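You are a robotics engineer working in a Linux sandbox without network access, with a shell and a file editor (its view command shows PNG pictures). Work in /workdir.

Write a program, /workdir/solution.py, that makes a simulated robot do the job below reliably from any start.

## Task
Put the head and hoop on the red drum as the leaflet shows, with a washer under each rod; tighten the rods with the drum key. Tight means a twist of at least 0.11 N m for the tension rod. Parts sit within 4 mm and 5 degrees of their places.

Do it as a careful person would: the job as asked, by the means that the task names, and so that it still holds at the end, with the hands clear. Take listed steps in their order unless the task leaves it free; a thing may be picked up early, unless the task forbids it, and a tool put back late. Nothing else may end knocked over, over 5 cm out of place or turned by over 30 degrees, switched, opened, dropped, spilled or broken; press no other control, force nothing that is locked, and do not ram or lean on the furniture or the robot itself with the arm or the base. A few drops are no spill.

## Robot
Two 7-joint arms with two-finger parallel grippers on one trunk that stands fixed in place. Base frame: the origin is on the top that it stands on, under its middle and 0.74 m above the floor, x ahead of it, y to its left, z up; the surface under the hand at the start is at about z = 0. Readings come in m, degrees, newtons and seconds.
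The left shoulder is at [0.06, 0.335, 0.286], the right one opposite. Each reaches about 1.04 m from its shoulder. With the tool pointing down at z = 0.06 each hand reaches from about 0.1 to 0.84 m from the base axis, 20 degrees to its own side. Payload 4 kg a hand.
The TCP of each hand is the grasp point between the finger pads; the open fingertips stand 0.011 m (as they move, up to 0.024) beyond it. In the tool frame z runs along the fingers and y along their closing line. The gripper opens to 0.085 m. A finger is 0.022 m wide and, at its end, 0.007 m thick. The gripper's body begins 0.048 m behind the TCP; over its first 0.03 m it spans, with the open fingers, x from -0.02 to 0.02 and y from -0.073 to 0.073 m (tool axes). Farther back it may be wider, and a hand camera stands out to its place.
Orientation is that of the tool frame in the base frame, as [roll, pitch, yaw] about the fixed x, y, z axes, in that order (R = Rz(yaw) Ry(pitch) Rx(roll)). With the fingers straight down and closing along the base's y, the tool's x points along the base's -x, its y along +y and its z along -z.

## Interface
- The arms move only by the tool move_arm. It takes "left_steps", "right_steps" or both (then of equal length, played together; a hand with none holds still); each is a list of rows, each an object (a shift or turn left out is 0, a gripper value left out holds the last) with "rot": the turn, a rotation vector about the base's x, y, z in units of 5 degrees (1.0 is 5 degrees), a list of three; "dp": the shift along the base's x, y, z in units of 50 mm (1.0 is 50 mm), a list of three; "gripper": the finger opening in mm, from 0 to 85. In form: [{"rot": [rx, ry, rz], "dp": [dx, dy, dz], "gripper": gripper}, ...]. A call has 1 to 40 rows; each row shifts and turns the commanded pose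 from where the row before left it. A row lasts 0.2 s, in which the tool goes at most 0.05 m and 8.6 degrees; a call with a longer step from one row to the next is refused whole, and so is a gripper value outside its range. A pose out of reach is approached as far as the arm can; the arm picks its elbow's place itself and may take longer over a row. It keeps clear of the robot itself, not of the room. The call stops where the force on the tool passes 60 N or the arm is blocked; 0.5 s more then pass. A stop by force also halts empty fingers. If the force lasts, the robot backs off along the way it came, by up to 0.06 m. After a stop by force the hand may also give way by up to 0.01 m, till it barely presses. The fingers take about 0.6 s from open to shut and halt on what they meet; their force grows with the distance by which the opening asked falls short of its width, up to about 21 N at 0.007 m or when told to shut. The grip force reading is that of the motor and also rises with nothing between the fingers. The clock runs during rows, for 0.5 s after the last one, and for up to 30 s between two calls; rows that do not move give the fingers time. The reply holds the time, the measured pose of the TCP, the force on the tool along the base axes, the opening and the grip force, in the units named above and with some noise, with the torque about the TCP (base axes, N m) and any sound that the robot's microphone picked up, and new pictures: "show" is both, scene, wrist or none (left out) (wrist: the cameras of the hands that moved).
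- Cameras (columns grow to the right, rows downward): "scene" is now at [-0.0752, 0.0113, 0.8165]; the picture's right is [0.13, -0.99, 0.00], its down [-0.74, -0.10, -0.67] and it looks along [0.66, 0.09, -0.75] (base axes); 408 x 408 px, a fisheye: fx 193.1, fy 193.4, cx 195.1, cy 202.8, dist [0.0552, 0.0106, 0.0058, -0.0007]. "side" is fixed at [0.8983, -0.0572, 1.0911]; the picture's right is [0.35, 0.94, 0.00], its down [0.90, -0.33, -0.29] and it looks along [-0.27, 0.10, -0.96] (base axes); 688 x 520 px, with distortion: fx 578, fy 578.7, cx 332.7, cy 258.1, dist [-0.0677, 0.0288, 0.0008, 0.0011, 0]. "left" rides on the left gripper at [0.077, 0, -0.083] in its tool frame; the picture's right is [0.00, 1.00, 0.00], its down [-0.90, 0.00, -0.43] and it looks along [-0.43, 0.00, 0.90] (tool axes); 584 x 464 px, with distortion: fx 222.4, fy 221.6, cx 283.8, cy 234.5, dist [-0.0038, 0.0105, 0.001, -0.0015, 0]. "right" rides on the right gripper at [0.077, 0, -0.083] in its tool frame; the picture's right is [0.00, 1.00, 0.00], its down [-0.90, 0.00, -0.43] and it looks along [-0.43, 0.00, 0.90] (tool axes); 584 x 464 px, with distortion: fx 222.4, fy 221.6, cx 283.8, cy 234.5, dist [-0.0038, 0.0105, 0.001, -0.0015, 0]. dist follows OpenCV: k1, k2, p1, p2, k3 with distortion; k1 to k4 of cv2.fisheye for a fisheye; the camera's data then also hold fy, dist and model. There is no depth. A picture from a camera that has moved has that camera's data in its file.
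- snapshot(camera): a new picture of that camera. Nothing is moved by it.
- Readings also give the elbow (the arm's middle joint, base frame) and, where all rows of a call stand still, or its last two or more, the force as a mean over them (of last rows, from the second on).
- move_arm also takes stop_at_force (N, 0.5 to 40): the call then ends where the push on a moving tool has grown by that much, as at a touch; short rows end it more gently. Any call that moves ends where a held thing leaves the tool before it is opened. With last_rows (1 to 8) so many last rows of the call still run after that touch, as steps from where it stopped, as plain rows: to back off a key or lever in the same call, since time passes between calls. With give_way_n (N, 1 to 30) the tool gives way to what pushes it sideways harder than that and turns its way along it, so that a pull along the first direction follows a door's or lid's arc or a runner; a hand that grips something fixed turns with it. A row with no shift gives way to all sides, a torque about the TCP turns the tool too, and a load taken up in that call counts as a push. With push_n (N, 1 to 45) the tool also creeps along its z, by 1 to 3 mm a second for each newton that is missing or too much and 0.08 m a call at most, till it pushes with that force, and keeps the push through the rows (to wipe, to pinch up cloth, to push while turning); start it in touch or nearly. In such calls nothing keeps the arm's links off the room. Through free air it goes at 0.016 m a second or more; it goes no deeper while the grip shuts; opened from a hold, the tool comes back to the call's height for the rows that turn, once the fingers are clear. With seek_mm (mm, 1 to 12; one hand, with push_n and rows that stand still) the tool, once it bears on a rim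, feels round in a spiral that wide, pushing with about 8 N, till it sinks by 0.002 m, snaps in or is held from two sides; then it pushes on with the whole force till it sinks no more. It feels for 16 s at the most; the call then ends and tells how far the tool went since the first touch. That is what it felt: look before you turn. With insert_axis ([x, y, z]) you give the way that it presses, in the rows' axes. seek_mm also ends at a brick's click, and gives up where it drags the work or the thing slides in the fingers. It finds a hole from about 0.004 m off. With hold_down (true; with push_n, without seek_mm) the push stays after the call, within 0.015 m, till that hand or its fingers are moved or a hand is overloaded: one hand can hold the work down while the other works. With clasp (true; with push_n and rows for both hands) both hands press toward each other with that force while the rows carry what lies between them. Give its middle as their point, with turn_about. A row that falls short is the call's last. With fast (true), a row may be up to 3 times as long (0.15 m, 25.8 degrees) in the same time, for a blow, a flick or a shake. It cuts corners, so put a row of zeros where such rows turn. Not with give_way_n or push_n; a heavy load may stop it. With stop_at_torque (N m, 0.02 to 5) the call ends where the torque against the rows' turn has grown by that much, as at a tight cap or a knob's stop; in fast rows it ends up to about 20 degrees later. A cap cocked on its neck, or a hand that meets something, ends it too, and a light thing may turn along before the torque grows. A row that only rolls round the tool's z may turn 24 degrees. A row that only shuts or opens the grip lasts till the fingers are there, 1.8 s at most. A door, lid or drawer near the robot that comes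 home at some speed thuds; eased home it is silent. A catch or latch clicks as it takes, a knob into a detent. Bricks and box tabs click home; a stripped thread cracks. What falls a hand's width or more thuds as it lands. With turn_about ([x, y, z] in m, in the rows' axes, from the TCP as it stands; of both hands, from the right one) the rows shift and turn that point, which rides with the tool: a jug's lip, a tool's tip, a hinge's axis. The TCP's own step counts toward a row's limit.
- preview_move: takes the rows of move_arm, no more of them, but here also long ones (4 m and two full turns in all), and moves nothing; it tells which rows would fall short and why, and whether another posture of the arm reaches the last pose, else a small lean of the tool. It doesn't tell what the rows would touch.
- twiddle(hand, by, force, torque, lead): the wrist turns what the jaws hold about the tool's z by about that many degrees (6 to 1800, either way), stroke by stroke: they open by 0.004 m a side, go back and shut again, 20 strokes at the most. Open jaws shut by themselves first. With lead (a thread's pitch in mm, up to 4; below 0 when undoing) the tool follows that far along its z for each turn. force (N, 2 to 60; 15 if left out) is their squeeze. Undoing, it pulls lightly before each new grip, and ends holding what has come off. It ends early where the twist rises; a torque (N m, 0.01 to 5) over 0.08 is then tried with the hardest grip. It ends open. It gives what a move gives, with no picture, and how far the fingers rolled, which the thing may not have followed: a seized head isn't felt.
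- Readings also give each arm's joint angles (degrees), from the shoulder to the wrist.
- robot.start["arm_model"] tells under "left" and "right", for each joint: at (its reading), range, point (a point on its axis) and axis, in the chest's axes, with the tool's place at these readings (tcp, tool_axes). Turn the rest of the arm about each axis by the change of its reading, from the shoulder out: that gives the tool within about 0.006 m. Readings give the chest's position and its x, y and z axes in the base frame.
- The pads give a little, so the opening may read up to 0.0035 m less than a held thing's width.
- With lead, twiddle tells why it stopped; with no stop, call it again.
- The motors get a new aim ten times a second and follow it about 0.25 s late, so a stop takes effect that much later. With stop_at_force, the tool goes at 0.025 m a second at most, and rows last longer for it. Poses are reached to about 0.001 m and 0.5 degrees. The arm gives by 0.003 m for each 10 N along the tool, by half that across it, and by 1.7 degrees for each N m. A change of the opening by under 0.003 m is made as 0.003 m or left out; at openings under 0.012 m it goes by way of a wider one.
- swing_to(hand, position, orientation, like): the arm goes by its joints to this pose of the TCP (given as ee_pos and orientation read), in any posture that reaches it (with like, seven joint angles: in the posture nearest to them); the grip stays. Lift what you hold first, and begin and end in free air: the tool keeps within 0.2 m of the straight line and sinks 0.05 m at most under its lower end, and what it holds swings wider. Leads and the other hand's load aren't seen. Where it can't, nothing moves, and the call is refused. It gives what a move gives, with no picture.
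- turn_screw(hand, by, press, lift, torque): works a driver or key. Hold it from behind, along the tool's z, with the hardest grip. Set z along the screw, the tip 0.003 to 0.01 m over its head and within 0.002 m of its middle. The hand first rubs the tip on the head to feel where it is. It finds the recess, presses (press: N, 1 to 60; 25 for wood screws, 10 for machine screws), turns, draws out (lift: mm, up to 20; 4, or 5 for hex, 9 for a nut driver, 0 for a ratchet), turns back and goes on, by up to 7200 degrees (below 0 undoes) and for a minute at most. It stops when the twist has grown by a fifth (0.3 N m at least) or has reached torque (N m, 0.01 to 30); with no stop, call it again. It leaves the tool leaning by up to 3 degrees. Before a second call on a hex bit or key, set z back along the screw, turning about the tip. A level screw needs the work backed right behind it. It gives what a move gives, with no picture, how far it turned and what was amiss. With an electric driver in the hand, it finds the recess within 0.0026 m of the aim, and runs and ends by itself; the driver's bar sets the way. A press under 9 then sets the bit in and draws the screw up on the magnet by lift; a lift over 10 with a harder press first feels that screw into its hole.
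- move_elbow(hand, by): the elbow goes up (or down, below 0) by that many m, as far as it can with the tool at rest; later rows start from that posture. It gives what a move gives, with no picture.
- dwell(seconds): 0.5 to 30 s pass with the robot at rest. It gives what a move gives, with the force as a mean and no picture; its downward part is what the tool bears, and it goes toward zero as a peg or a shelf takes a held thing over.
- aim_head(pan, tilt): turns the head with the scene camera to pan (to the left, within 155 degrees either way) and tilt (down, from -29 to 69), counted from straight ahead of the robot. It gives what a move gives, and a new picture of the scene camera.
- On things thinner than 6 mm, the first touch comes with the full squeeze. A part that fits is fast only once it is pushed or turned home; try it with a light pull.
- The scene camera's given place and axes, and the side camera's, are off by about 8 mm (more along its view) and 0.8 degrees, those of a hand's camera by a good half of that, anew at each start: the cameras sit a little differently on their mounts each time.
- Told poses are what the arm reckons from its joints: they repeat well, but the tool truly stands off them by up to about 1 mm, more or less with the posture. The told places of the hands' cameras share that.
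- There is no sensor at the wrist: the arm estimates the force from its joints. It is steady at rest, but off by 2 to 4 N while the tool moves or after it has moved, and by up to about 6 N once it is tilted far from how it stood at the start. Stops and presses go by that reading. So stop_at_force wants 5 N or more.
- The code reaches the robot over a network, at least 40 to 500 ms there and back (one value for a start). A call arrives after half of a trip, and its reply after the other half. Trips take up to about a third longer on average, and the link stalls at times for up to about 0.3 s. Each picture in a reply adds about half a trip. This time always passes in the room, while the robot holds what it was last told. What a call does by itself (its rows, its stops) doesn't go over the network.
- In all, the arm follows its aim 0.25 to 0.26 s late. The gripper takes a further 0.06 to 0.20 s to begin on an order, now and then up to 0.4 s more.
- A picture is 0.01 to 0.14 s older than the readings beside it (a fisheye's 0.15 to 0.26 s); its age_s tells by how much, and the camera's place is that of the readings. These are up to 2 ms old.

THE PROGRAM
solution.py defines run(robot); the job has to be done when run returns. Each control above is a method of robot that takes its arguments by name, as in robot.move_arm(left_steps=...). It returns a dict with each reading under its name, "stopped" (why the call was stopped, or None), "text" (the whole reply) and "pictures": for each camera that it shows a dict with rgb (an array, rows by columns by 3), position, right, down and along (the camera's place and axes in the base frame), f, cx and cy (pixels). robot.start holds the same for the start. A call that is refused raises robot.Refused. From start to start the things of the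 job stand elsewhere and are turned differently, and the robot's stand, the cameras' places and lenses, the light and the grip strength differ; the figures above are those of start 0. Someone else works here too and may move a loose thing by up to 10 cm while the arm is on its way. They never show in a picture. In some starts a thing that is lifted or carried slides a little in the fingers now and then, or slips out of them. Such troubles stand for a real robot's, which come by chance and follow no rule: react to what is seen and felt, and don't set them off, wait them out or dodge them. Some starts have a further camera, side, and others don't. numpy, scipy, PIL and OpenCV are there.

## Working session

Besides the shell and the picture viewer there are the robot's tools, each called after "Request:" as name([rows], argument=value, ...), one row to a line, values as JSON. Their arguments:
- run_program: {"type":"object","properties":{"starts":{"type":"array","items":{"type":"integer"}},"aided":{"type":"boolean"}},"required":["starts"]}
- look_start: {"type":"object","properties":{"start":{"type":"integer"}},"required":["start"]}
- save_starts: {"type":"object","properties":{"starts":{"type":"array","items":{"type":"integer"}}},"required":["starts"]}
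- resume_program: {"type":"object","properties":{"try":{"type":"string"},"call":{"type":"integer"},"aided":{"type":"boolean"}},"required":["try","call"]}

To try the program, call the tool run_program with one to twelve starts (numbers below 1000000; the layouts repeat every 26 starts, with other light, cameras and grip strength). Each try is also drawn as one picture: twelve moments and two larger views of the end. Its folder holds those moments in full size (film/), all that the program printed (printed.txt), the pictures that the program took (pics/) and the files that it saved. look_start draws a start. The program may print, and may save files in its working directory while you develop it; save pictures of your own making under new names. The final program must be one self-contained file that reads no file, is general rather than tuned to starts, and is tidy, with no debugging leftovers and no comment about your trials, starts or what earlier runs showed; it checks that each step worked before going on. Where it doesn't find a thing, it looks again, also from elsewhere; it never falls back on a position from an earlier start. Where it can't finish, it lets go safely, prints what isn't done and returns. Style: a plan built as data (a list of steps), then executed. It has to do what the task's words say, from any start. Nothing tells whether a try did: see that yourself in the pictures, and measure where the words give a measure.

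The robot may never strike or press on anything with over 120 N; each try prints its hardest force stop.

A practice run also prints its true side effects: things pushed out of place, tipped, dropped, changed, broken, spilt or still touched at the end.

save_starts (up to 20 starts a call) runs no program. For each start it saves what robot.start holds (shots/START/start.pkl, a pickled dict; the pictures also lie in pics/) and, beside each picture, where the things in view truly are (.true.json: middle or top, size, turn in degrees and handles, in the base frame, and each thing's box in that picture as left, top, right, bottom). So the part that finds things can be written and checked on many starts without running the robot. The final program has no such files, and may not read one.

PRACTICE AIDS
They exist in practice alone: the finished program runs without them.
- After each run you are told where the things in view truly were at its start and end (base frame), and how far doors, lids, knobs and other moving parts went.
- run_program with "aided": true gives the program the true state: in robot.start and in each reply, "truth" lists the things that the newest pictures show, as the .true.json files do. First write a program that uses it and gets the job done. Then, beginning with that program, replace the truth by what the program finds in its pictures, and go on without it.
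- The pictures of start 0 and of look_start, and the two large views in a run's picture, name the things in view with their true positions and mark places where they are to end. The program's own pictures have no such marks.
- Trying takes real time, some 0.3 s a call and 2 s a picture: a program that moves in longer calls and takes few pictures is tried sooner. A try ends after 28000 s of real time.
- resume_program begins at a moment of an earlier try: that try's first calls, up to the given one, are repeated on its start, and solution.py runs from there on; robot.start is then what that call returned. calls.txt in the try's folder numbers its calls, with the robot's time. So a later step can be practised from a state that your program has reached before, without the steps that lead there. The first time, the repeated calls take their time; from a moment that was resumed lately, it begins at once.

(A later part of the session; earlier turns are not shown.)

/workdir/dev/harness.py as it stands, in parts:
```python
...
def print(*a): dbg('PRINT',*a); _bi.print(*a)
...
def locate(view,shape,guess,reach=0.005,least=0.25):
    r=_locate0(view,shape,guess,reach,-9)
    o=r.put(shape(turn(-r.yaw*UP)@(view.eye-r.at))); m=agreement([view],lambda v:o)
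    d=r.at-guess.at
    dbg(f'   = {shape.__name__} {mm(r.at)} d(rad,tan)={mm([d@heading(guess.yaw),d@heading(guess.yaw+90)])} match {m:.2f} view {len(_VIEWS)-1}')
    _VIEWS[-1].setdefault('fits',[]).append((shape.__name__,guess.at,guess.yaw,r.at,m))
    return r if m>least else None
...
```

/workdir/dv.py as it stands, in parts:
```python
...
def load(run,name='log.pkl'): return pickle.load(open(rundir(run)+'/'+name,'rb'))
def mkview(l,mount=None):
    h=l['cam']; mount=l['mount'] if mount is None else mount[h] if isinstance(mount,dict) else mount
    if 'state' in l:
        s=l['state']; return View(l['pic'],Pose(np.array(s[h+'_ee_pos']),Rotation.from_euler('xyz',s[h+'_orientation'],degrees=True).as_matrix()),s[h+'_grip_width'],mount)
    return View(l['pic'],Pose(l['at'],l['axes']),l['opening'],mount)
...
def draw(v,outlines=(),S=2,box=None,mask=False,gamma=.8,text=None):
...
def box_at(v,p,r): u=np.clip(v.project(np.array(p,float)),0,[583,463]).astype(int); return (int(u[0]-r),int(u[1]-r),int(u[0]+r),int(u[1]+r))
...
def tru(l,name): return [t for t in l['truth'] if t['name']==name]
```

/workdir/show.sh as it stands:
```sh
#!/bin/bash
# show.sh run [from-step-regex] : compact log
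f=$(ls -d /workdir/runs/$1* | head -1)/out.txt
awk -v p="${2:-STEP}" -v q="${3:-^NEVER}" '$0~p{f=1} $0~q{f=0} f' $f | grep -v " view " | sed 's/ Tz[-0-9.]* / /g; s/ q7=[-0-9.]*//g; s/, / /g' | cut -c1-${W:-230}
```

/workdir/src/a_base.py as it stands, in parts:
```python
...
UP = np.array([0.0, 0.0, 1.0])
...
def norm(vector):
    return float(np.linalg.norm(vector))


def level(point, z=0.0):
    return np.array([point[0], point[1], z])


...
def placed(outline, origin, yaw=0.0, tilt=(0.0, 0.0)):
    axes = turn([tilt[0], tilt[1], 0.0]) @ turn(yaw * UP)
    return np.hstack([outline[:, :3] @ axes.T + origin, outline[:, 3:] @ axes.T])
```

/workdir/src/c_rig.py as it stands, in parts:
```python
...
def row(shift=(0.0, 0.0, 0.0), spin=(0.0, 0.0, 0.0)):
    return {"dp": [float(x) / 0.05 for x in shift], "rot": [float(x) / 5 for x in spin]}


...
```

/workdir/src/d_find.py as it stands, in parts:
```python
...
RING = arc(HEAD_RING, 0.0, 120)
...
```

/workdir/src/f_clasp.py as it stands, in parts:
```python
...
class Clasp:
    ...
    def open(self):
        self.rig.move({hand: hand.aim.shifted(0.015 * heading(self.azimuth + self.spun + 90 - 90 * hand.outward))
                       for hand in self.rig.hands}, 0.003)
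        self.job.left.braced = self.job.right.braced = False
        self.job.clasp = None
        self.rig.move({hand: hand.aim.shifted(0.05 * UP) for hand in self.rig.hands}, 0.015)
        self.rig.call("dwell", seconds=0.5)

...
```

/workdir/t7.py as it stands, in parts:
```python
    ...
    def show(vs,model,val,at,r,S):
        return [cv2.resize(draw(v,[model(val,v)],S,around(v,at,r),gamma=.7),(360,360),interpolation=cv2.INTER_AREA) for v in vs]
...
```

```bash
cd /workdir && python3 - <<'EOF'
import re,glob,numpy as np
for d in sorted(glob.glob('runs/035_start*'),key=lambda s:int(s.split('start')[1])):
    prev={}; diffs=[]; allt=[]
    for l in open(d+'/out.txt'):
        m=re.match(r'  #(\d+) t=([\d.]+) (\w+) ([lr]) \[(.*?)\] \[(.*?)\] F\[(.*?)\] Tz([-\d.]+) w([\d.]+)',l)
        if not m: continue
        h=m[4]; p=np.array(eval(m[5])); o=np.array(eval(m[6])); t=float(m[8]); w=float(m[9])
        if h in prev and m[3]=='1' and abs(w-prev[h][2])>3 and np.linalg.norm(p-prev[h][0])<0.5 and int(m[1])==prev[h][3]+1: diffs.append(t-prev[h][1])
        prev[h]=(p,t,w,int(m[1])); allt.append(t)
    print(d[-7:],len(diffs),'sd grip-only diff %.3f'%np.std(diffs),'median abs %.3f'%np.median(np.abs(diffs)),'sd all %.3f'%np.std(allt), np.round(sorted(np.abs(diffs))[-4:],2))
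EOF
```

```text
_start8 15 sd grip-only diff 0.034 median abs 0.010 sd all 0.102 [0.03 0.03 0.03 0.13]
_start9 19 sd grip-only diff 0.034 median abs 0.000 sd all 0.144 [0.02 0.05 0.08 0.11]
start10 22 sd grip-only diff 0.047 median abs 0.010 sd all 0.106 [0.03 0.05 0.06 0.21]
start11 30 sd grip-only diff 0.074 median abs 0.010 sd all 0.115 [0.03 0.03 0.23 0.33]
start12 31 sd grip-only diff 0.017 median abs 0.010 sd all 0.189 [0.03 0.03 0.03 0.04]
start13 18 sd grip-only diff 0.059 median abs 0.000 sd all 0.146 [0.02 0.02 0.15 0.2 ]
start14 18 sd grip-only diff 0.026 median abs 0.000 sd all 0.110 [0.01 0.02 0.06 0.09]
start15 0 sd grip-only diff nan median abs nan sd all 0.137 []
start16 28 sd grip-only diff 0.029 median abs 0.010 sd all 0.148 [0.03 0.06 0.08 0.1 ]
start17 28 sd grip-only diff 0.064 median abs 0.005 sd all 0.130 [0.01 0.03 0.11 0.32]
numpy/_core/_methods.py:222: RuntimeWarning: Degrees of freedom <= 0 for slice
  ret = _var(a, axis=axis, dtype=dtype, out=out, ddof=ddof,
numpy/_core/_methods.py:180: RuntimeWarning: invalid value encountered in divide
  arrmean = um.true_divide(arrmean, div, out=arrmean,
numpy/_core/_methods.py:214: RuntimeWarning: invalid value encountered in scalar divide
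  ret = ret.dtype.type(ret / rcount)
numpy/_core/fromnumeric.py:3860: RuntimeWarning: Mean of empty slice.
  return _methods._mean(a, axis=axis, dtype=dtype,
numpy/_core/_methods.py:144: RuntimeWarning: invalid value encountered in scalar divide
  ret = ret.dtype.type(ret / rcount)
```

```bash
cd /workdir && W=170 ./show.sh 035_start8 "STEP 7 " "STEP 8 "; W=170 ./show.sh 035_start8 "STEP 11 " "STEP 12 ";  W=170 ./show.sh 035_start8 "STEP 14 " "STEP 15 "; grep "TRUE" runs/035_start8/out.txt | sed -n 2p
```

```text
STEP 7 put washer 1 on its ear real 206 robot 211.7
  #111 t=218.0 19 l [450.0 419.8 280.2] [179.9 -0.1 -0.1] F[0.3 -1.3 0.0] w41.6 
  #112 t=223.2 22 r [695.3 -169.4 79.8] [180.0 -10.0 0.1] F[-3.2 0.0 -0.6] w26.0 
  #114 t=225.1 4 r [695.0 -170.2 64.9] [180.0 -10.0 0.2] F[-1.8 0.7 0.9] w26.0 
  #115 t=226.5 3 r [694.6 -169.8 65.4] [180.0 -10.0 0.1] F[-1.6 1.3 -0.1] w26.0 
  #116 t=228.2 5 r [694.5 -169.9 57.9] [180.0 -10.0 0.2] F[-2.6 1.2 -0.1] w26.0 
  #117 t=229.5 1 r [694.5 -169.9 57.8] [180.0 -10.0 0.2] F[-2.6 1.2 -0.3] w14.0 
  #118 t=230.7 2 r [694.0 -169.8 70.2] [180.0 -10.0 0.1] F[-0.9 0.2 -1.5] w14.0 
  #119 t=235.2 19 r [613.9 87.6 157.4] [179.9 -10.0 31.4] F[-1.2 0.3 -0.3] w14.0 
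  #121 t=237.3 5 r [615.9 84.4 129.4] [179.9 -10.0 31.4] F[-1.2 1.6 -0.4] w14.0 
  #122 t=238.9 4 r [616.1 84.7 122.9] [179.9 -10.0 31.4] F[-1.9 1.1 -0.6] w14.0 
  #123 t=240.0 1 r [616.1 84.7 122.6] [179.9 -10.0 31.4] F[-1.8 1.2 -0.5] w25.2 
  #124 t=242.1 3 r [615.6 84.6 153.3] [179.9 -10.0 31.4] F[-1.7 1.6 -0.5] w25.2 
  #125 t=244.6 5 r [630.9 97.4 147.5] [179.9 -10.0 31.5] F[-1.8 1.2 1.3] w40.0 
STEP 11 put rod 1 into its lug real 317 robot 330.3
  #173 t=335.4 20 r [694.4 -18.0 100.9] [179.7 -10.0 -0.2] F[-1.0 1.4 -0.1] w20.0 
  #175 t=337.4 4 r [693.3 -17.9 85.7] [179.7 -10.0 -0.2] F[-1.2 0.6 1.0] w20.0 
  #176 t=338.7 3 r [693.3 -16.3 85.3] [179.7 -10.0 -0.2] F[-1.2 0.3 1.5] w20.0 
  #177 t=340.0 3 r [694.2 -17.9 85.7] [179.7 -10.0 -0.2] F[-2.1 -0.1 0.4] w20.0 
  #178 t=341.6 4 r [693.7 -17.6 78.2] [179.7 -10.0 -0.2] F[-2.0 1.4 -0.3] w20.0 
  #179 t=342.7 1 r [693.8 -17.6 78.3] [179.7 -10.0 -0.2] F[-1.9 1.7 -0.2] w5.2 
  #180 t=344.8 7 r [693.7 -17.0 120.0] [179.8 -10.0 -0.2] F[-1.7 1.2 -1.5] w5.2 
  #181 t=348.4 14 r [615.4 83.3 205.6] [-179.8 -10.0 31.5] F[-1.7 0.7 1.0] w5.2 
  #183 t=350.4 4 r [614.2 82.1 185.9] [-179.9 -10.0 31.5] F[-1.5 1.4 -0.3] w5.2 
  #184 t=351.7 3 r [614.9 83.4 185.0] [-179.8 -10.0 31.5] F[-2.5 0.9 0.4] w5.2 
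  #185 t=353.0 3 r [614.2 82.5 185.1] [-179.9 -10.0 31.5] F[-2.2 0.8 -0.5] w5.2 
  #186 t=359.1 24 r [614.2 83.0 140.0] [-179.8 -10.0 31.5] F[-0.5 1.4 2.1] w5.2 >> stopped in row 24 (right hand): the force on the tool changed by as much as was asked; 
  #187 t=360.2 1 r [614.2 83.0 139.9] [-179.8 -10.0 31.5] F[-0.6 1.1 1.6] w15.9 
  #188 t=361.5 3 r [613.7 83.4 169.7] [-179.8 -10.0 31.5] F[-2.0 0.9 -1.6] w15.9 
  #189 t=363.3 5 r [629.4 98.2 145.3] [179.7 -9.8 31.5] F[-1.2 2.4 0.8] w40.0 
STEP 14 put rod 4 into its lug real 447 robot 432.2
  #222 t=439.5 31 l [693.3 95.1 99.6] [-179.3 -9.6 0.2] F[-0.1 0.9 0.7] w20.0 
  #224 t=441.5 4 l [693.4 96.5 85.6] [-179.3 -9.5 0.2] F[-0.5 -0.2 1.0] w20.0 
  #225 t=442.8 3 l [693.7 95.0 86.0] [-179.3 -9.6 0.2] F[0.2 0.5 0.3] w20.0 
  #226 t=444.1 3 l [693.0 95.8 86.0] [-179.3 -9.6 0.2] F[0.5 0.6 0.9] w20.0 
  #227 t=445.9 5 l [693.5 95.5 78.4] [-179.3 -9.6 0.2] F[0.8 0.2 0.2] w20.0 
  #228 t=447.2 1 l [693.6 95.5 78.1] [-179.3 -9.6 0.2] F[0.8 0.3 0.1] w5.2 
  #229 t=449.4 7 l [692.7 95.1 120.9] [-179.4 -9.6 0.2] F[0.9 -1.1 -0.4] w5.2 
  #230 t=453.6 17 l [569.0 -81.3 205.6] [-179.5 -9.7 -58.5] F[1.8 -0.5 2.8] w5.2 
  #232 t=455.6 4 l [567.8 -81.8 185.6] [-179.5 -9.7 -58.5] F[0.4 -0.9 2.0] w5.2 
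  #233 t=461.5 25 l [569.4 -82.4 138.9] [-179.6 -10.0 -58.5] F[2.1 -4.1 -2.8] w5.2 >> stopped in row 25 (left hand): the force on the tool changed by as much as was asked
  #234 t=462.6 1 l [568.1 -81.9 139.5] [-179.5 -9.8 -58.6] F[0.0 -0.7 -0.3] w15.9 
  #235 t=463.9 3 l [567.8 -81.4 169.9] [-179.5 -9.8 -58.5] F[-0.3 -0.3 -0.8] w15.9 
  #236 t=465.7 5 l [581.5 -95.7 146.9] [-179.5 -9.8 -58.5] F[0.0 -0.5 1.8] w40.0 
   TRUE shell [0.509 0.02 0.05] y-15.0 t0; head [0.509 0.021 0.093] y88.0 t0; hoop [0.509 0.021 0.098] y-105.0 t0; washer [0.614 0.082 0.098] y143.0 t13; washer [0.448 0.
   TRUE shell [0.509, 0.02, 0.05] y-15.0 t0; head [0.509, 0.021, 0.093] y88.0 t0; hoop [0.509, 0.021, 0.098] y-105.0 t0; washer [0.614, 0.082, 0.098] y143.0 t13; washer [0.448, 0.126, 0.097] y-150.0 t0; washer [0.403, -0.04, 0.097] y-150.0 t0; washer [0.57, -0.085, 0.097] y-161.0 t0; rod [0.616, 0.079, 0.086] y68.0 t15; rod [0.448, 0.126, 0.09] y-140.0 t0; rod [0.403, -0.041, 0.09] y-59.0 t0; rod [0.57, -0.085, 0.09] y-26.0 t0;
```

```bash
cd /workdir && grep -E "^STEP ([6-9]|1[0-5]) |   = .*(match|hoop_over)|TRUE" runs/035_start8/out.txt | cut -c1-175 | sed 's/, / /g; s/d(rad,tan)=/d/; s/real.*//' | head -64
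```

```text
STEP 6 put the hoop on the head 
   = hoop_over_ring Spot([505.0 26.8 118.1],32.68,[1.24 7.8])
   = hoop_over_ring Spot([508.1 23.8 107.7],31.49,[0.89 1.95])
   = hoop_over_ring Spot([508.7 24.5 108.0],31.37,[0.25 0.13])
   = hoop_over_ring Spot([507.7 24.1 84.9],29.65,[-1.62 -0.41])
   TRUE shell [0.509 0.024 0.05] y-14.0 t0; head [0.51 0.024 0.093] y89.0 t0; hoop [0.51 0.024 0.098] y-105.0 t0;
STEP 7 put washer 1 on its ear 
   = washer_shape [694.2 -169.7 30.0] d[-1.0 0.0] match 0.75 view 40
   = ear_shape [615.8 84.5 94.0] d[0.5 -4.4] match 0.55 view 41
   = washer_shape [615.9 83.9 94.0] d[-0.3 -0.6] match 0.53 view 42
STEP 8 put washer 2 on its ear 
   = washer_shape [694.5 -131.7 30.0] d[-0.7 0.0] match 0.78 view 43
   = ear_shape [449.0 130.1 94.0] d[-0.5 -4.0] match 0.52 view 44
   = washer_shape [449.7 129.0 94.0] d[-1.3 -0.1] match 0.51 view 45
STEP 9 put washer 3 on its ear 
   = washer_shape [694.7 -93.9 30.0] d[-0.5 -0.1] match 0.53 view 46
   = ear_shape [403.7 -37.5 94.0] d[0.1 -2.2] match 0.43 view 47
   = washer_shape [404.1 -37.4 94.0] d[-0.5 0.1] match 0.50 view 48
STEP 10 put washer 4 on its ear 
   = washer_shape [694.6 -55.8 30.0] d[-0.6 -0.0] match 0.57 view 49
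   = ear_shape [568.3 -81.2 94.0] d[-1.1 -4.4] match 0.40 view 50
   = washer_shape [569.2 -81.6 94.0] d[0.9 0.5] match 0.50 view 51
STEP 11 put rod 1 into its lug 
   = racked_rod [694.8 -17.7 0.0] d[-0.3 0.1] match 0.43 view 52
   = washer_shape [615.2 83.7 94.0] d[-0.7 0.2] match 0.40 view 53
   = <lambda> [614.9 83.4 60.0] d[-0.4 -0.1] match 0.40 view 54
STEP 12 put rod 2 into its lug 
   = racked_rod [693.9 20.6 0.0] d[-1.3 0.4] match 0.49 view 55
   = washer_shape [449.7 129.1 94.0] d[0.1 -0.0] match 0.40 view 56
   = <lambda> [449.7 128.4 60.0] d[-0.5 0.4] match 0.41 view 57
STEP 13 put rod 3 into its lug 
   = racked_rod [693.8 58.1 0.0] d[-1.3 -0.2] match 0.50 view 58
   = washer_shape [403.7 -37.3 94.0] d[0.3 -0.3] match 0.41 view 59
   = <lambda> [402.2 -38.3 60.0] d[1.9 0.1] match 0.40 view 60
STEP 14 put rod 4 into its lug 
   = racked_rod [693.9 96.6 0.0] d[-1.2 0.3] match 0.43 view 61
   = washer_shape [568.8 -82.0 94.0] d[0.1 -0.5] match 0.49 view 62
   = <lambda> [569.8 -84.1 60.0] d[2.4 -0.3] match 0.35 view 63
   TRUE shell [0.509 0.02 0.05] y-15.0 t0; head [0.509 0.021 0.093] y88.0 t0; hoop [0.509 0.021 0.098] y-105.0 t0; washer [0.614 0.082 0.098] y143.0 t13; washer [0.448
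STEP 15 take the key 
   = key_shape [693.5 145.3 30.0] d[-1.7 0.0] match 0.55 view 64
   = <lambda> [614.9 81.8 60.0] d[-0.8 -1.3] match 0.52 view 65
   TRUE shell [0.509 0.02 0.05] y-15.0 t0; head [0.509 0.021 0.093] y88.0 t0; hoop [0.509 0.021 0.098] y-105.0 t0; washer [0.614 0.082 0.098] y146.0 t12; washer [0.448
   = key_shape [612.1 79.4 112.0] d[-1.3 7.3] match 0.08 view 69
   = key_shape [616.1 69.1 112.0] d[-3.5 -3.5] match 0.09 view 70
   TRUE shell [0.509 0.02 0.05] y-15.0 t0; head [0.509 0.021 0.093] y88.0 t0; hoop [0.509 0.021 0.098] y-105.0 t0; washer [0.614 0.082 0.098] y146.0 t12; washer [0.448
   = key_shape [613.6 78.5 112.0] d[-0.5 5.6] match -0.02 view 74
   = key_shape [614.1 68.7 112.0] d[-5.5 -2.9] match 0.13 view 75
   TRUE shell [0.509 0.02 0.05] y-15.0 t0; head [0.509 0.021 0.093] y88.0 t0; hoop [0.509 0.021 0.098] y-105.0 t0; washer [0.614 0.082 0.098] y146.0 t12; washer [0.448
   = key_shape [613.6 78.4 112.0] d[-0.6 5.5] match -0.05 view 79
   = key_shape [609.8 72.7 112.0] d[-6.9 2.8] match 0.10 view 80
   TRUE shell [0.509 0.02 0.05] y-15.0 t0; head [0.509 0.021 0.093] y88.0 t0; hoop [0.509 0.021 0.098] y-105.0 t0; washer [0.614 0.082 0.098] y146.0 t12; washer [0.448
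```

```bash
cd /workdir && for s in 8 9 10 11 12 13 14 16 17; do f=runs/035_start$s/out.txt; echo "== $s $(awk '/^STEP 4/{f=1} /^STEP 5/{f=0} f' $f | grep "find_turn" | tail -1) $(awk '/^STEP 6/{f=1} /^STEP 7/{f=0} f' $f | grep -E "choose_clasp" | tail -1)"; awk '/^STEP 6/{f=1} /^STEP 7/{f=0} f' $f | grep -E "hoop_over|TRUE" | tail -3 | sed 's/, / /g; s/= hoop_over_ring//' | cut -c1-130; echo "   ears $(grep ear_shape $f | sed 's/.*tan)=//; s/ view.*//; s/match //' | tr '\n' ';')"; echo "   rods $(awk '/^STEP 11/{f=1} /^STEP 15/{f=0} f' $f | grep lambda | sed 's/.*tan)=//; s/ view.*//; s/match //' | tr '\n' ';')"; echo "   $(grep TRUE $f | grep -m1 'rod.*rod.*rod' | tail -1 | sed 's/ \[[^]]*\]//g; s/\.0//g; s/washer/w/g; s/rod/r/g')"; done
```

```text
== 8    = find_turn (31.44, 0.684)    = choose_clasp (95, -20.23)
    Spot([508.7 24.5 108.0],31.37,[0.25 0.13])
    Spot([507.7 24.1 84.9],29.65,[-1.62 -0.41])
   TRUE shell [0.509 0.024 0.05] y-14.0 t0; head [0.51 0.024 0.093] y89.0 t0; hoop [0.51 0.024 0.098] y-105.0 t0;
   ears [0.5, -4.4] 0.55;[-0.5, -4.0] 0.52;[0.1, -2.2] 0.43;[-1.1, -4.4] 0.40;
   rods [-0.4, -0.1] 0.40;[-0.5, 0.4] 0.41;[1.9, 0.1] 0.40;[2.4, -0.3] 0.35;
      TRUE shell y-15 t0; head y88 t0; hoop y-105 t0; w y143 t13; w y-150 t0; w y-150 t0; w y-161 t0; r y68 t15; r y-140 t0; r y-59 t0; r y-26 t0;
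== 9    = find_turn (52.26, 0.6728)    = choose_clasp (105, 3.65)
    Spot([504.0 -49.9 108.8],52.86,[0.63 0.6])
    Spot([503.9 -48.0 85.0],52.15,[1.26 1.16])
   TRUE shell [0.505 -0.049 0.05] y-173.0 t0; head [0.504 -0.049 0.093] y75.0 t0; hoop [0.504 -0.048 0.098] y-83.0 t0;
   ears [0.6, 0.0] 0.45;[-0.4, -1.2] 0.39;[-2.4, -1.3] 0.36;[-0.2, -0.3] 0.45;
   rods [-0.1, 0.2] 0.53;[-0.0, 0.3] 0.32;[1.2, 1.0] 0.39;[1.2, 0.2] 0.42;
      TRUE shell y-173 t0; head y75 t0; hoop y-83 t0; w y144 t0; w y-130 t1; w y-42 t0; w y-37 t0; r y142 t0; r y-128 t5; r y-38 t0;
== 10    = find_turn (3.28, 0.4674)    = choose_clasp (85, 7.492)
    Spot([504.8 -9.1 108.2],3.49,[0.06 0.06])
    Spot([504.1 -9.5 84.7],3.14,[-0.22 0.05])
   TRUE shell [0.506 -0.01 0.05] y-132.0 t0; head [0.505 -0.009 0.093] y90.0 t0; hoop [0.504 -0.009 0.098] y-132.0 t0;
   ears [-0.9, -0.8] 0.56;[-0.2, 0.7] 0.46;[1.5, 0.5] 0.37;[-1.4, -2.4] 0.40;
   rods [0.9, -0.6] 0.43;[-0.4, -0.1] 0.44;[0.2, -0.4] 0.46;[0.8, 0.4] 0.45;
      TRUE shell y-132 t0; head y90 t0; hoop y-133 t0; w y59 t0; w y-173 t0; w y-178 t0; w y-88 t0; r y92 t0; r y-178 t0; r y-87 t0; r y3 t0;
== 11    = find_turn (20.55, 0.6609)    = choose_clasp (110, -42.12)
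    Spot([505.1 -25.6 108.6],20.51,[-0.0 -0.18])
    Spot([504.7 -26.9 84.7],21.09,[-0.2 -0.21])
   TRUE shell [0.506 -0.027 0.05] y-25.0 t0; head [0.506 -0.027 0.093] y90.0 t0; hoop [0.506 -0.028 0.098] y-24.0 t0;
   ears [-1.0, -0.7] 0.70;[-1.3, 1.6] 0.52;[0.1, 0.3] 0.24;[-1.9, 0.4] 0.40;[0.4, 1.0] 0.48;
   rods [0.2, -0.5] 0.48;[0.0, 0.2] 0.35;[0.0, -0.4] 0.47;[-0.0, 0.5] 0.38;
      TRUE shell y-25 t0; head y90 t0; hoop y-24 t0; w y111 t0; w y-161 t0; w y-160 t20; w y-70 t0; r y110 t0; r y-159 t0; r y-70 t0;
== 12    = find_turn (63.57, 0.5374)    = choose_clasp (30, 11.04)
    Spot([516.2 -41.9 108.5],63.81,[-0.28 0.29])
    Spot([516.0 -42.7 84.5],63.23,[-0.48 0.36])
   TRUE shell [0.516 -0.043 0.05] y109.0 t0; head [0.516 -0.042 0.093] y89.0 t0; hoop [0.515 -0.043 0.098] y-162.0 t0;
   ears [-1.2, -0.3] 0.58;[0.4, 0.4] 0.62;[1.0, -0.6] 0.42;[-0.6, -1.5] 0.58;
   rods [1.5, -0.8] 0.43;[-0.2, 0.6] 0.46;[-0.1, -0.1] 0.40;[0.1, 0.4] 0.47;
      TRUE shell y108 t0; head y89 t0; hoop y-162 t0; w y160 t0; w y-116 t0; w y-26 t0; w y-27 t0; r y153 t0; r y-116 t0; r y-26 t0; r y63 t0;
== 13    = find_turn (38.1, 0.6926)    = choose_clasp (95, -13.67)
    Spot([502.1 -18.0 107.9],38.24,[0.2 0.41])
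    Spot([500.8 -18.2 84.6],38.12,[-0.37 -0.07])
   TRUE shell [0.502 -0.019 0.05] y83.0 t0; head [0.502 -0.018 0.093] y91.0 t0; hoop [0.501 -0.018 0.098] y173.0 t0;
   ears [0.0, 0.3] 0.55;[0.2, -0.2] 0.50;[0.6, -0.3] 0.46;[-0.1, -0.4] 0.40;
   rods [-0.2, -0.2] 0.49;[0.4, 0.2] 0.41;[-0.5, 0.1] 0.40;[-0.1, 0.5] 0.36;
      TRUE shell y83 t0; head y91 t0; hoop y173 t0; w y127 t0; w y-145 t0; w y83 t0; w y-51 t0; r y128 t0; r y-143 t0; r y-52 t0; r y38 t0;
== 14    = find_turn (17.69, 0.5737)    = choose_clasp (40, 67.05)
    Spot([501.2 26.4 108.6],17.83,[0.67 0.02])
    Spot([500.5 27.0 84.7],17.81,[0.75 0.72])
   TRUE shell [0.502 0.027 0.05] y63.0 t0; head [0.501 0.027 0.093] y90.0 t0; hoop [0.5 0.027 0.098] y-117.0 t0;
   ears [-0.7, 0.5] 0.62;[0.7, 1.5] 0.47;[0.2, -0.1] 0.27;[-1.8, -0.8] 0.53;
   rods [1.3, 1.0] 0.34;[-0.4, 0.3] 0.29;[-0.5, -0.2] 0.41;[1.3, -0.3] 0.40;
      TRUE shell y62 t0; head y89 t0; hoop y-118 t0; w y107 t2; w y-161 t0; w y-169 t0; w y-74 t0; r y107 t8; r y-73 t0; r y18 t0;
== 16    = find_turn (59.05, 0.6738)    = choose_clasp (35, 27.37)
    Spot([522.4 26.0 108.6],58.84,[0.42 -0.33])
    Spot([522.2 25.0 84.6],59.60,[-0.0 -0.07])
   TRUE shell [0.522 0.025 0.05] y104.0 t0; head [0.522 0.025 0.093] y90.0 t0; hoop [0.522 0.025 0.098] y15.0 t0;
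   ears [-0.7, 0.6] 0.63;[-0.3, 1.1] 0.50;[0.1, 0.5] 0.60;[-0.0, 0.9] 0.65;
   rods [0.3, 0.1] 0.48;[0.4, -0.3] 0.42;[1.1, 0.2] 0.41;[0.2, -0.0] 0.47;
      TRUE shell y104 t0; head y89 t0; hoop y14 t0; w y149 t0; w y-116 t0; w y-119 t0; w y-31 t0; r y149 t0; r y-120 t0; r y-31 t0; r y59 t0;
== 17    = find_turn (39.05, 0.7062)    = choose_clasp (100, -1.489)
    Spot([488.2 -41.0 108.6],38.97,[-0.14 0.74])
    Spot([487.7 -40.5 84.7],38.52,[0.03 0.31])
   TRUE shell [0.488 -0.042 0.05] y174.0 t0; head [0.488 -0.042 0.093] y75.0 t0; hoop [0.487 -0.041 0.098] y-6.0 t0;
   ears [-0.7, -0.4] 0.70;[-0.6, 0.6] 0.51;[0.5, -0.8] 0.21;[-0.0, -0.3] 0.39;[-0.8, 0.7] 0.45;
   rods [-0.6, 0.1] 0.51;[-1.3, 0.2] 0.43;[-0.1, -0.2] 0.46;[1.4, 0.9] 0.40;
      TRUE shell y173 t0; head y74 t0; hoop y-6 t0; w y129 t0; w y-142 t0; w y-142 t0; w y-55 t0; r y128 t0; r y-142 t0; r y-52 t0; r y37 t0;
```

```bash
cd /workdir && cat > show.sh <<'EOF'
#!/bin/bash
# show.sh run [from] [to] : compact log
f=$(ls -d /workdir/runs/$1* | head -1)/out.txt
awk -v p="${2:-STEP}" -v q="${3:-^NEVER}" '$0~p{f=1} $0~q{f=0} f' $f | grep -vE "^  #[0-9]+ view|= find_ring|TRUE" | sed 's/ Tz[-0-9.]* / /g; s/ q7=[-0-9.]*//g; s/, / /g; s/ t=[0-9.]*//; s/stopped in row.*changed by.*/touch/; s/d(rad tan)=/d/; s/d(rad,tan)=/d/' | cut -c1-${W:-170}
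EOF
./show.sh 035_start9 "STEP 12 " "STEP 13 "; grep TRUE runs/035_start9/out.txt | sed -n 2p | sed 's/, / /g'; ./show.sh 035_start14 "STEP 11 " "STEP 13 ";  grep TRUE runs/035_start14/out.txt | sed -n 3p | sed 's/, / /g'
```

```text
STEP 12 put rod 2 into its lug real 323 robot 316.7
  #181 19 r [449.7 -420.2 279.9] [-179.8 0.1 0.4] F[0.8 0.4 0.4] w40.0 
  #182 20 l [693.9 19.7 99.5] [-179.8 -10.0 0.0] F[0.5 -0.2 0.0] w20.4 
   = racked_rod [693.5 20.5 0.0] d[-1.4 0.8] match 0.40 view 53
  #184 4 l [692.2 19.9 86.1] [-179.8 -10.0 0.0] F[0.0 -1.5 0.8] w20.4 
  #185 5 l [692.4 19.7 77.6] [-179.8 -10.0 0.0] F[-0.6 -1.4 1.6] w20.4 
  #186 1 l [692.3 19.8 78.4] [-179.8 -10.0 0.0] F[-0.3 -0.8 1.3] w5.2 
  #187 7 l [691.9 19.7 120.4] [-179.8 -10.0 0.0] F[0.0 -0.9 0.0] w5.2 
  #188 37 l [409.5 25.8 205.8] [-179.8 -10.0 142.3] F[1.5 -1.2 1.5] w5.2 
   = washer_shape [407.8 26.4 94.0] d[1.6 0.6] match 0.33 view 54
  #190 4 l [408.7 25.1 185.2] [-179.8 -10.0 142.3] F[1.2 0.3 0.5] w5.2 
  #191 3 l [408.5 26.6 185.1] [-179.8 -10.0 142.3] F[0.6 0.3 -0.5] w5.2 
  #192 3 l [409.6 25.7 185.3] [-179.8 -10.0 142.3] F[0.5 0.3 0.8] w5.2 
  #193 24 l [408.9 26.0 139.0] [-179.7 -10.0 142.3] F[1.8 -1.9 2.5] w5.2 >> touch
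  #194 1 l [408.8 26.0 138.9] [-179.7 -10.0 142.3] F[1.8 -1.8 2.1] w16.0 
  #195 3 l [408.9 26.1 169.6] [-179.7 -9.9 142.3] F[1.2 -2.5 0.3] w16.0 
  #196 5 l [391.5 38.2 145.4] [179.9 -10.2 142.3] F[1.8 -2.5 1.9] w40.0 
   = <lambda> [407.6 26.2 60.0] d[-0.0 0.3] match 0.32 view 55
   TRUE shell [0.503 -0.049 0.05] y-173.0 t0; head [0.504 -0.048 0.093] y75.0 t0; hoop [0.504 -0.048 0.098] y-83.0 t0; washer [0.578 0.048 0.097] y144.0 t0; washer [0.407 0.026 0.097] y-130.0 t1; washer [0.428 -0.144 0.097] y-42.0 t0; washer [0.599 -0.123 0.097] y-37.0 t0; rod [0.578 0.048 0.09] y142.0 t0; rod [0.407 0.027 0.092] y-128.0 t5; rod [0.43 -0.144 0.158] y-38.0 t0;
STEP 11 put rod 1 into its lug real 363 robot 412.0
  #214 22 r [692.4 -18.7 100.3] [-179.6 -10.0 -0.8] F[-1.5 0.5 1.2] w20.0 
   = racked_rod [694.2 -17.7 0.0] d[0.6 0.9] match 0.41 view 58
  #216 4 r [693.2 -18.5 85.3] [-179.6 -10.0 -0.8] F[0.4 2.0 1.2] w20.0 
  #217 4 r [693.4 -18.4 77.7] [-179.7 -10.0 -0.8] F[0.4 0.9 1.6] w20.0 
  #218 1 r [693.4 -18.4 77.7] [-179.6 -10.0 -0.3] F[-0.2 0.9 2.2] w5.3 
  #219 7 r [693.0 -18.5 120.5] [-179.7 -10.0 -0.3] F[0.5 0.1 0.2] w5.3 
  #220 12 r [616.1 63.1 204.8] [-179.9 -10.1 17.6] F[0.3 1.7 2.6] w5.3 
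   = washer_shape [616.5 64.8 94.0] d[0.3 0.7] match 0.38 view 59
  #222 4 r [615.4 64.8 184.5] [-179.9 -10.1 17.5] F[-0.8 1.3 2.9] w5.3 
  #223 24 r [616.3 65.4 139.3] [-179.8 -10.1 17.6] F[-1.4 0.0 5.9] w5.5 
  #224 1 r [616.3 65.4 139.1] [-179.9 -10.1 17.5] F[-0.7 0.3 1.8] w16.0 
  #225 3 r [616.0 64.5 166.9] [-179.9 -10.1 17.5] F[0.0 0.1 1.2] w16.0 
  #226 5 r [636.7 70.2 145.6] [-179.9 -10.1 17.5] F[0.0 0.8 2.0] w40.0 
   = <lambda> [617.4 66.2 60.0] d[1.3 1.0] match 0.34 view 60
STEP 12 put rod 2 into its lug real 394 robot 438.6
  #228 20 r [450.4 -420.2 279.9] [-179.9 0.0 -0.2] F[-0.9 1.5 1.4] w40.0 
  #229 20 l [693.2 19.8 99.4] [-179.9 -9.9 -0.5] F[-1.7 0.4 2.5] w19.5 
   = racked_rod [693.6 19.9 0.0] d[-0.4 0.5] match 0.49 view 61
  #231 4 l [692.4 19.7 85.7] [-179.9 -9.9 -0.5] F[-0.8 1.5 3.2] w19.5 
  #232 4 l [692.3 19.7 78.2] [-179.9 -9.9 -0.5] F[-0.3 0.8 3.0] w19.5 
  #233 1 l [692.4 19.7 78.1] [-179.9 -9.9 -0.5] F[-0.2 0.8 3.1] w5.3 
  #234 7 l [692.4 19.2 109.3] [-179.9 -9.9 -0.5] F[0.2 -0.4 2.7] w0.0 >> stopped in row 6 (left hand): the held thing left the tool; the commanded pose is now the measure
  #235 23 l [462.7 142.4 204.9] [-179.9 -10.3 107.8] F[-2.1 -0.1 4.3] w0.0 
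PRINT put rod 2 into its lug: the rod is no longer in the fingers
RECOVER
  #238 1 l [462.8 142.3 204.9] [-179.9 -10.3 107.8] F[-2.1 -0.1 4.3] w24.0 
  #239 1 r [450.6 -419.9 279.8] [-179.9 0.0 -0.2] F[-1.0 1.5 1.5] w40.0 
  #240 1 l [463.1 142.2 210.4] [-179.9 -10.2 107.8] F[-2.1 0.1 2.5] w24.0 r [450.6 -419.9 279.8] [-179.9 0.0 -0.2] F[-1.0 1.4 1.4] w40.0 
  #241 9 r [499.4 -420.1 379.2] [-179.9 0.0 -0.1] F[-1.4 1.3 2.1] w40.0 
  #242 swing_to r [500.3 -419.8 380.0] [180.0 0.0 -0.1] F[-0.4 1.1 1.2] w40.0 
  #243 16 l [450.3 419.5 280.0] [179.7 0.2 -0.1] F[-1.3 -0.1 3.5] w24.0 
  #244 13 r [428.4 -11.7 332.1] [-179.9 -25.6 20.2] F[0.0 0.1 1.0] w40.0 
  #246 10 r [488.6 -19.0 226.7] [179.9 -25.5 74.6] F[-1.3 0.8 1.7] w40.0 
  #248 14 r [452.8 32.9 227.0] [179.9 -25.7 -5.3] F[0.7 -0.7 1.9] w40.0 
   = find_turn (17.25 0.1557)
  #250 14 r [448.4 -421.0 279.9] [-179.9 0.1 0.0] F[-0.6 2.2 2.1] w40.0 
  #251 20 l [460.0 163.1 146.1] [179.7 -9.9 107.1] F[-0.5 -0.6 2.9] w40.0 
   = <lambda> [463.5 144.2 60.0] d[-0.4 0.3] match 0.29 view 66
   TRUE shell [0.502 0.028 0.05] y63.0 t0; head [0.502 0.028 0.093] y90.0 t0; hoop [0.501 0.029 0.098] y-117.0 t0; washer [0.617 0.066 0.097] y108.0 t1; washer [0.463 0.144 0.097] y-161.0 t0; washer [0.385 -0.009 0.097] y-162.0 t0; washer [0.539 -0.087 0.097] y-76.0 t0; rod [0.617 0.066 0.092] y108.0 t6;
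```

```bash
cd /workdir && cat mont.py | head -20; cat > t9.py <<'EOF'
from dv import *
ims=[]
for run,ids in (('035_start9',(52,55)),('035_start14',(60,66)),('035_start8',(54,57,63)),('035_start11',(None,))):
    L=load(run)
    if ids==(None,): ids=[i for i,l in enumerate(L) if l['tag']=='put_washer' and l.get('fits') and l['fits'][0][0]=='washer_shape' and l['fits'][0][1][0]<.42][-1:]
    for i in ids:
        l=L[i]; v=mkview(l); f=l['fits'][0]
        ims.append(draw(v,[],4,box_at(v,level(f[3],.098),42),text=f'{run[4:]} v{i} {f[4]:.2f}'))
cv2.imwrite('v/a.png',np.vstack([np.hstack(ims[:4]),np.hstack(ims[4:8])]))
EOF
python3 t9.py
```

```text
import cv2,sys,numpy as np
def mont(ims,cols,out,scale=1):
    ims=[cv2.resize(i,None,fx=scale,fy=scale,interpolation=cv2.INTER_CUBIC if scale>1 else cv2.INTER_AREA) for i in ims]
    h=max(i.shape[0] for i in ims);w=max(i.shape[1] for i in ims)
    rows=(len(ims)+cols-1)//cols
    M=np.zeros((h*rows,w*cols,3),np.uint8)
    for k,i in enumerate(ims): M[k//cols*h:k//cols*h+i.shape[0],k%cols*w:k%cols*w+i.shape[1]]=i
    cv2.imwrite(out,M)
if __name__=='__main__':
    mont([cv2.imread(f) for f in sys.argv[4:]],int(sys.argv[2]),sys.argv[1],float(sys.argv[3]))
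```

View /workdir/v/a.png

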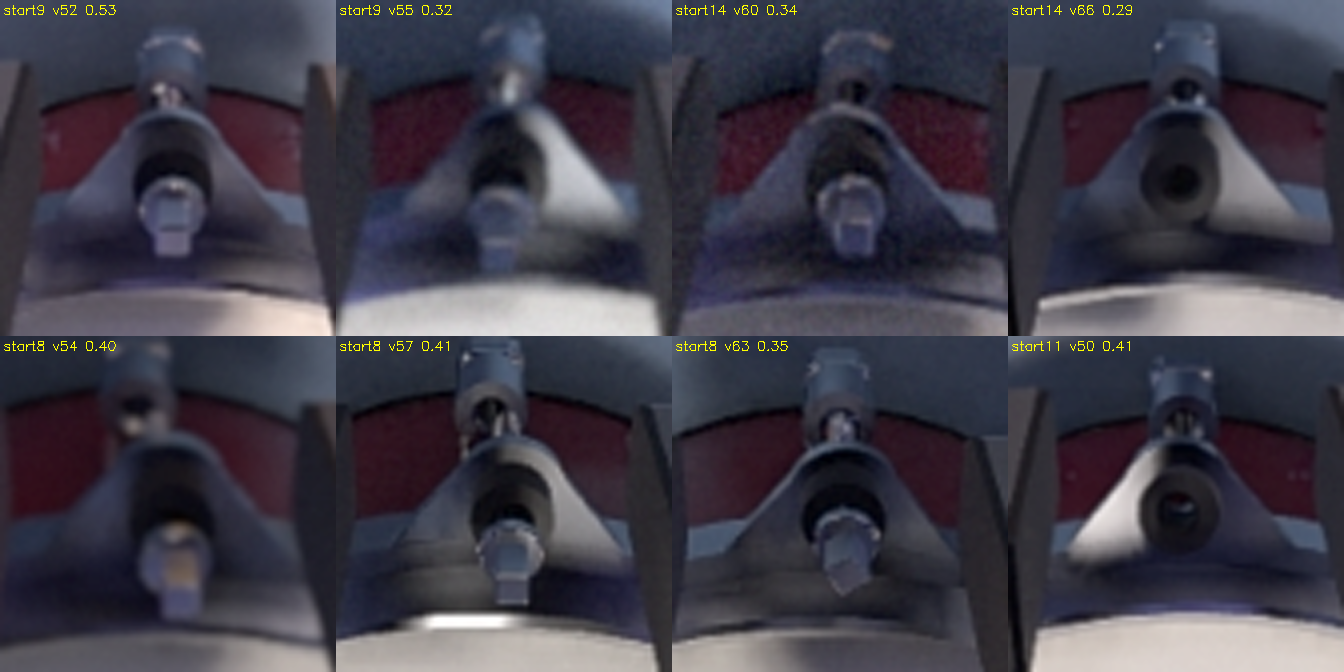

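```bash
cd /workdir && python3 - <<'EOF'
import re,glob,numpy as np
for d in sorted(glob.glob('runs/035_start*'),key=lambda s:int(s.split('start')[1])):
    out=[]; inrod=False; g=None; last=None
    for l in open(d+'/out.txt'):
        if l.startswith('STEP'): inrod='put rod' in l; g=None
        m=re.match(r'  #(\d+) t=([\d.]+) (\w+) ([lr]) \[(.*?)\] \[(.*?)\] F\[(.*?)\] Tz([-\d.]+) w([\d.]+)',l)
        if not(m and inrod): continue
        p=np.array(eval(m[5])); w=float(m[9]); F=eval(m[7])
        if m[3]=='1' and 4<w<7 and g is None: g=p[2]
        if g and 4<w<7 and m[3].isdigit() and int(m[3])>15 and p[2]<150 and p[2]>130: out.append(f"{p[2]-g:.1f}{'s' if 'stopped' in l else ' '} F{F[2]:+.0f} dxy{np.round(p[:2]-last[:2],1).tolist()}")
        last=p
    print(d[-7:],' | '.join(out))
EOF
./show.sh 035_start15 "STEP 4 " "RECOVER" | tail -12
cat > t9.py <<'EOF'
from dv import *
ims=[]
for run in ('035_start15','035_start13','035_start12'):
    L=load(run); ids=[i for i,l in enumerate(L) if l['tag']=='fit_head']
    i=ids[3]; l=L[i]; v=mkview(l); h=tru(l,'drum head')[0]; c=np.array(h['centre']); print(run,i,h['centre'],h['tilt'],l['at'])
    ims.append(draw(v,[placed(RING[::4],c+.0085*UP)],1,None,mask=True))
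cv2.imwrite('v/a.png',np.hstack(ims))
EOF
python3 t9.py
```

```text
_start8 61.7s F+2 dxy[0.0, 0.5] | 62.4s F+3 dxy[0.3, 0.3] | 60.4s F+0 dxy[-1.6, -0.9] | 60.8s F-3 dxy[1.6, -0.6]
_start9 59.6  F+3 dxy[0.0, 0.5] | 60.6s F+2 dxy[-0.7, 0.3] | 59.3  F+2 dxy[-0.7, -0.9] | 59.4  F-1 dxy[0.3, -0.6]
start10 59.5  F-2 dxy[1.0, -0.5] | 59.2  F-1 dxy[0.1, 0.3] | 60.4  F+1 dxy[-0.1, 0.5] | 59.8  F+2 dxy[0.7, -0.7]
start11 59.3s F+0 dxy[0.4, 0.0] | 58.9  F+2 dxy[-0.5, -0.4] | 59.3  F+1 dxy[-0.3, 0.3] | 59.6  F+4 dxy[0.4, -0.2]
start12 59.7s F+0 dxy[0.5, 0.8] | 59.3  F+2 dxy[-0.1, 0.3] | 59.8  F+0 dxy[0.2, 0.1] | 59.6  F+3 dxy[0.2, 0.1]
start13 59.4  F+2 dxy[1.2, 0.4] | 59.7  F+1 dxy[-0.1, 0.1] | 59.3  F+2 dxy[0.0, 1.0] | 59.3  F+0 dxy[-0.1, -0.4]
start14 61.6  F+6 dxy[0.9, 0.6] | 58.3  F+1 dxy[-0.3, 0.2] | 59.3  F+2 dxy[0.3, -0.7]
start15 
start16 59.4  F+1 dxy[0.3, 0.6] | 60.5s F+1 dxy[0.4, 0.3] | 60.6s F-3 dxy[0.1, -1.2] | 59.7  F+0 dxy[0.0, -0.6]
start17 59.2  F-0 dxy[0.0, -0.1] | 61.1  F+3 dxy[-0.1, -0.4] | 60.2  F+3 dxy[-1.7, -0.7] | 62.6s F-0 dxy[0.9, -1.2]
  #35 dwell l [593.1 -179.1 69.7] [-180.0 -14.7 -105.0] F[1.9 6.5 0.0] w40.8 r [529.8 -411.1 68.4] [179.9 -14.8 74.7] F[-1.4 -6.8 1.8] w40.8 
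  #36 1 l [593.4 -179.0 69.8] [-180.0 -14.6 -105.0] F[2.6 8.6 0.8] w40.8 r [530.0 -410.5 68.6] [179.9 -14.7 74.6] F[-1.9 -9.6 2.2] w40.8 
  #37 dwell l [593.4 -179.0 69.7] [-180.0 -14.6 -105.0] F[2.7 8.5 0.8] w40.8 r [530.1 -410.6 68.7] [179.9 -14.6 74.7] F[-1.9 -9.4 2.3] w40.8 
  #38 1 l [593.6 -179.1 69.7] [-180.0 -14.5 -105.0] F[2.8 9.5 0.9] w40.8 r [529.7 -410.5 68.9] [179.9 -14.6 74.6] F[-1.7 -10.2 2.4] w40.8 
  #39 dwell l [593.6 -179.1 69.6] [-180.0 -14.5 -105.0] F[2.8 9.4 0.9] w40.8 r [529.7 -410.5 69.0] [179.9 -14.6 74.6] F[-1.6 -10.2 2.3] w40.8 
  #40 1 l [594.2 -179.7 69.6] [-180.0 -14.4 -105.0] F[2.5 10.6 1.7] w40.8 r [530.6 -411.0 69.1] [179.9 -14.6 74.6] F[-2.1 -11.4 2.4] w40.8 
  #41 dwell l [594.2 -179.7 69.6] [-180.0 -14.4 -105.0] F[2.5 10.6 1.7] w40.8 r [530.6 -411.0 69.1] [179.9 -14.6 74.6] F[-2.0 -11.4 2.3] w40.8 
  #42 12 l [594.2 -179.2 136.2] [-180.0 -14.4 -105.0] F[2.1 9.5 -0.7] w40.8 r [530.1 -410.5 135.5] [179.9 -14.5 74.5] F[-1.4 -12.1 -0.3] w40.8 
  #43 dwell l [594.1 -179.2 135.9] [-180.0 -14.4 -105.0] F[2.1 9.5 -0.7] w40.8 r [530.1 -410.5 135.5] [179.9 -14.5 74.5] F[-1.3 -12.0 -0.2] w40.8 
  #44 32 l [549.4 160.9 136.7] [-180.0 -14.4 -104.8] F[3.9 10.7 -0.3] w40.8 r [487.5 -70.0 134.8] [-180.0 -14.4 74.8] F[-0.8 -12.2 1.3] w40.8 
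  #45 dwell l [549.4 160.9 136.8] [-180.0 -14.4 -104.8] F[4.0 10.6 -0.3] w40.8 r [487.5 -70.0 134.7] [-180.0 -14.4 74.8] F[-0.7 -12.1 1.5] w40.8 
PRINT put the head on the shell: the head is not seen between the hands
035_start15 15 [0.518, 0.045, 0.136] 0 [ 0.4875 -0.07    0.1347]
035_start13 15 [0.504, -0.018, 0.138] 1 [ 0.6022 -0.087   0.1397]
035_start12 15 [0.515, -0.043, 0.138] 0 [ 0.6194 -0.1028  0.1377]
```

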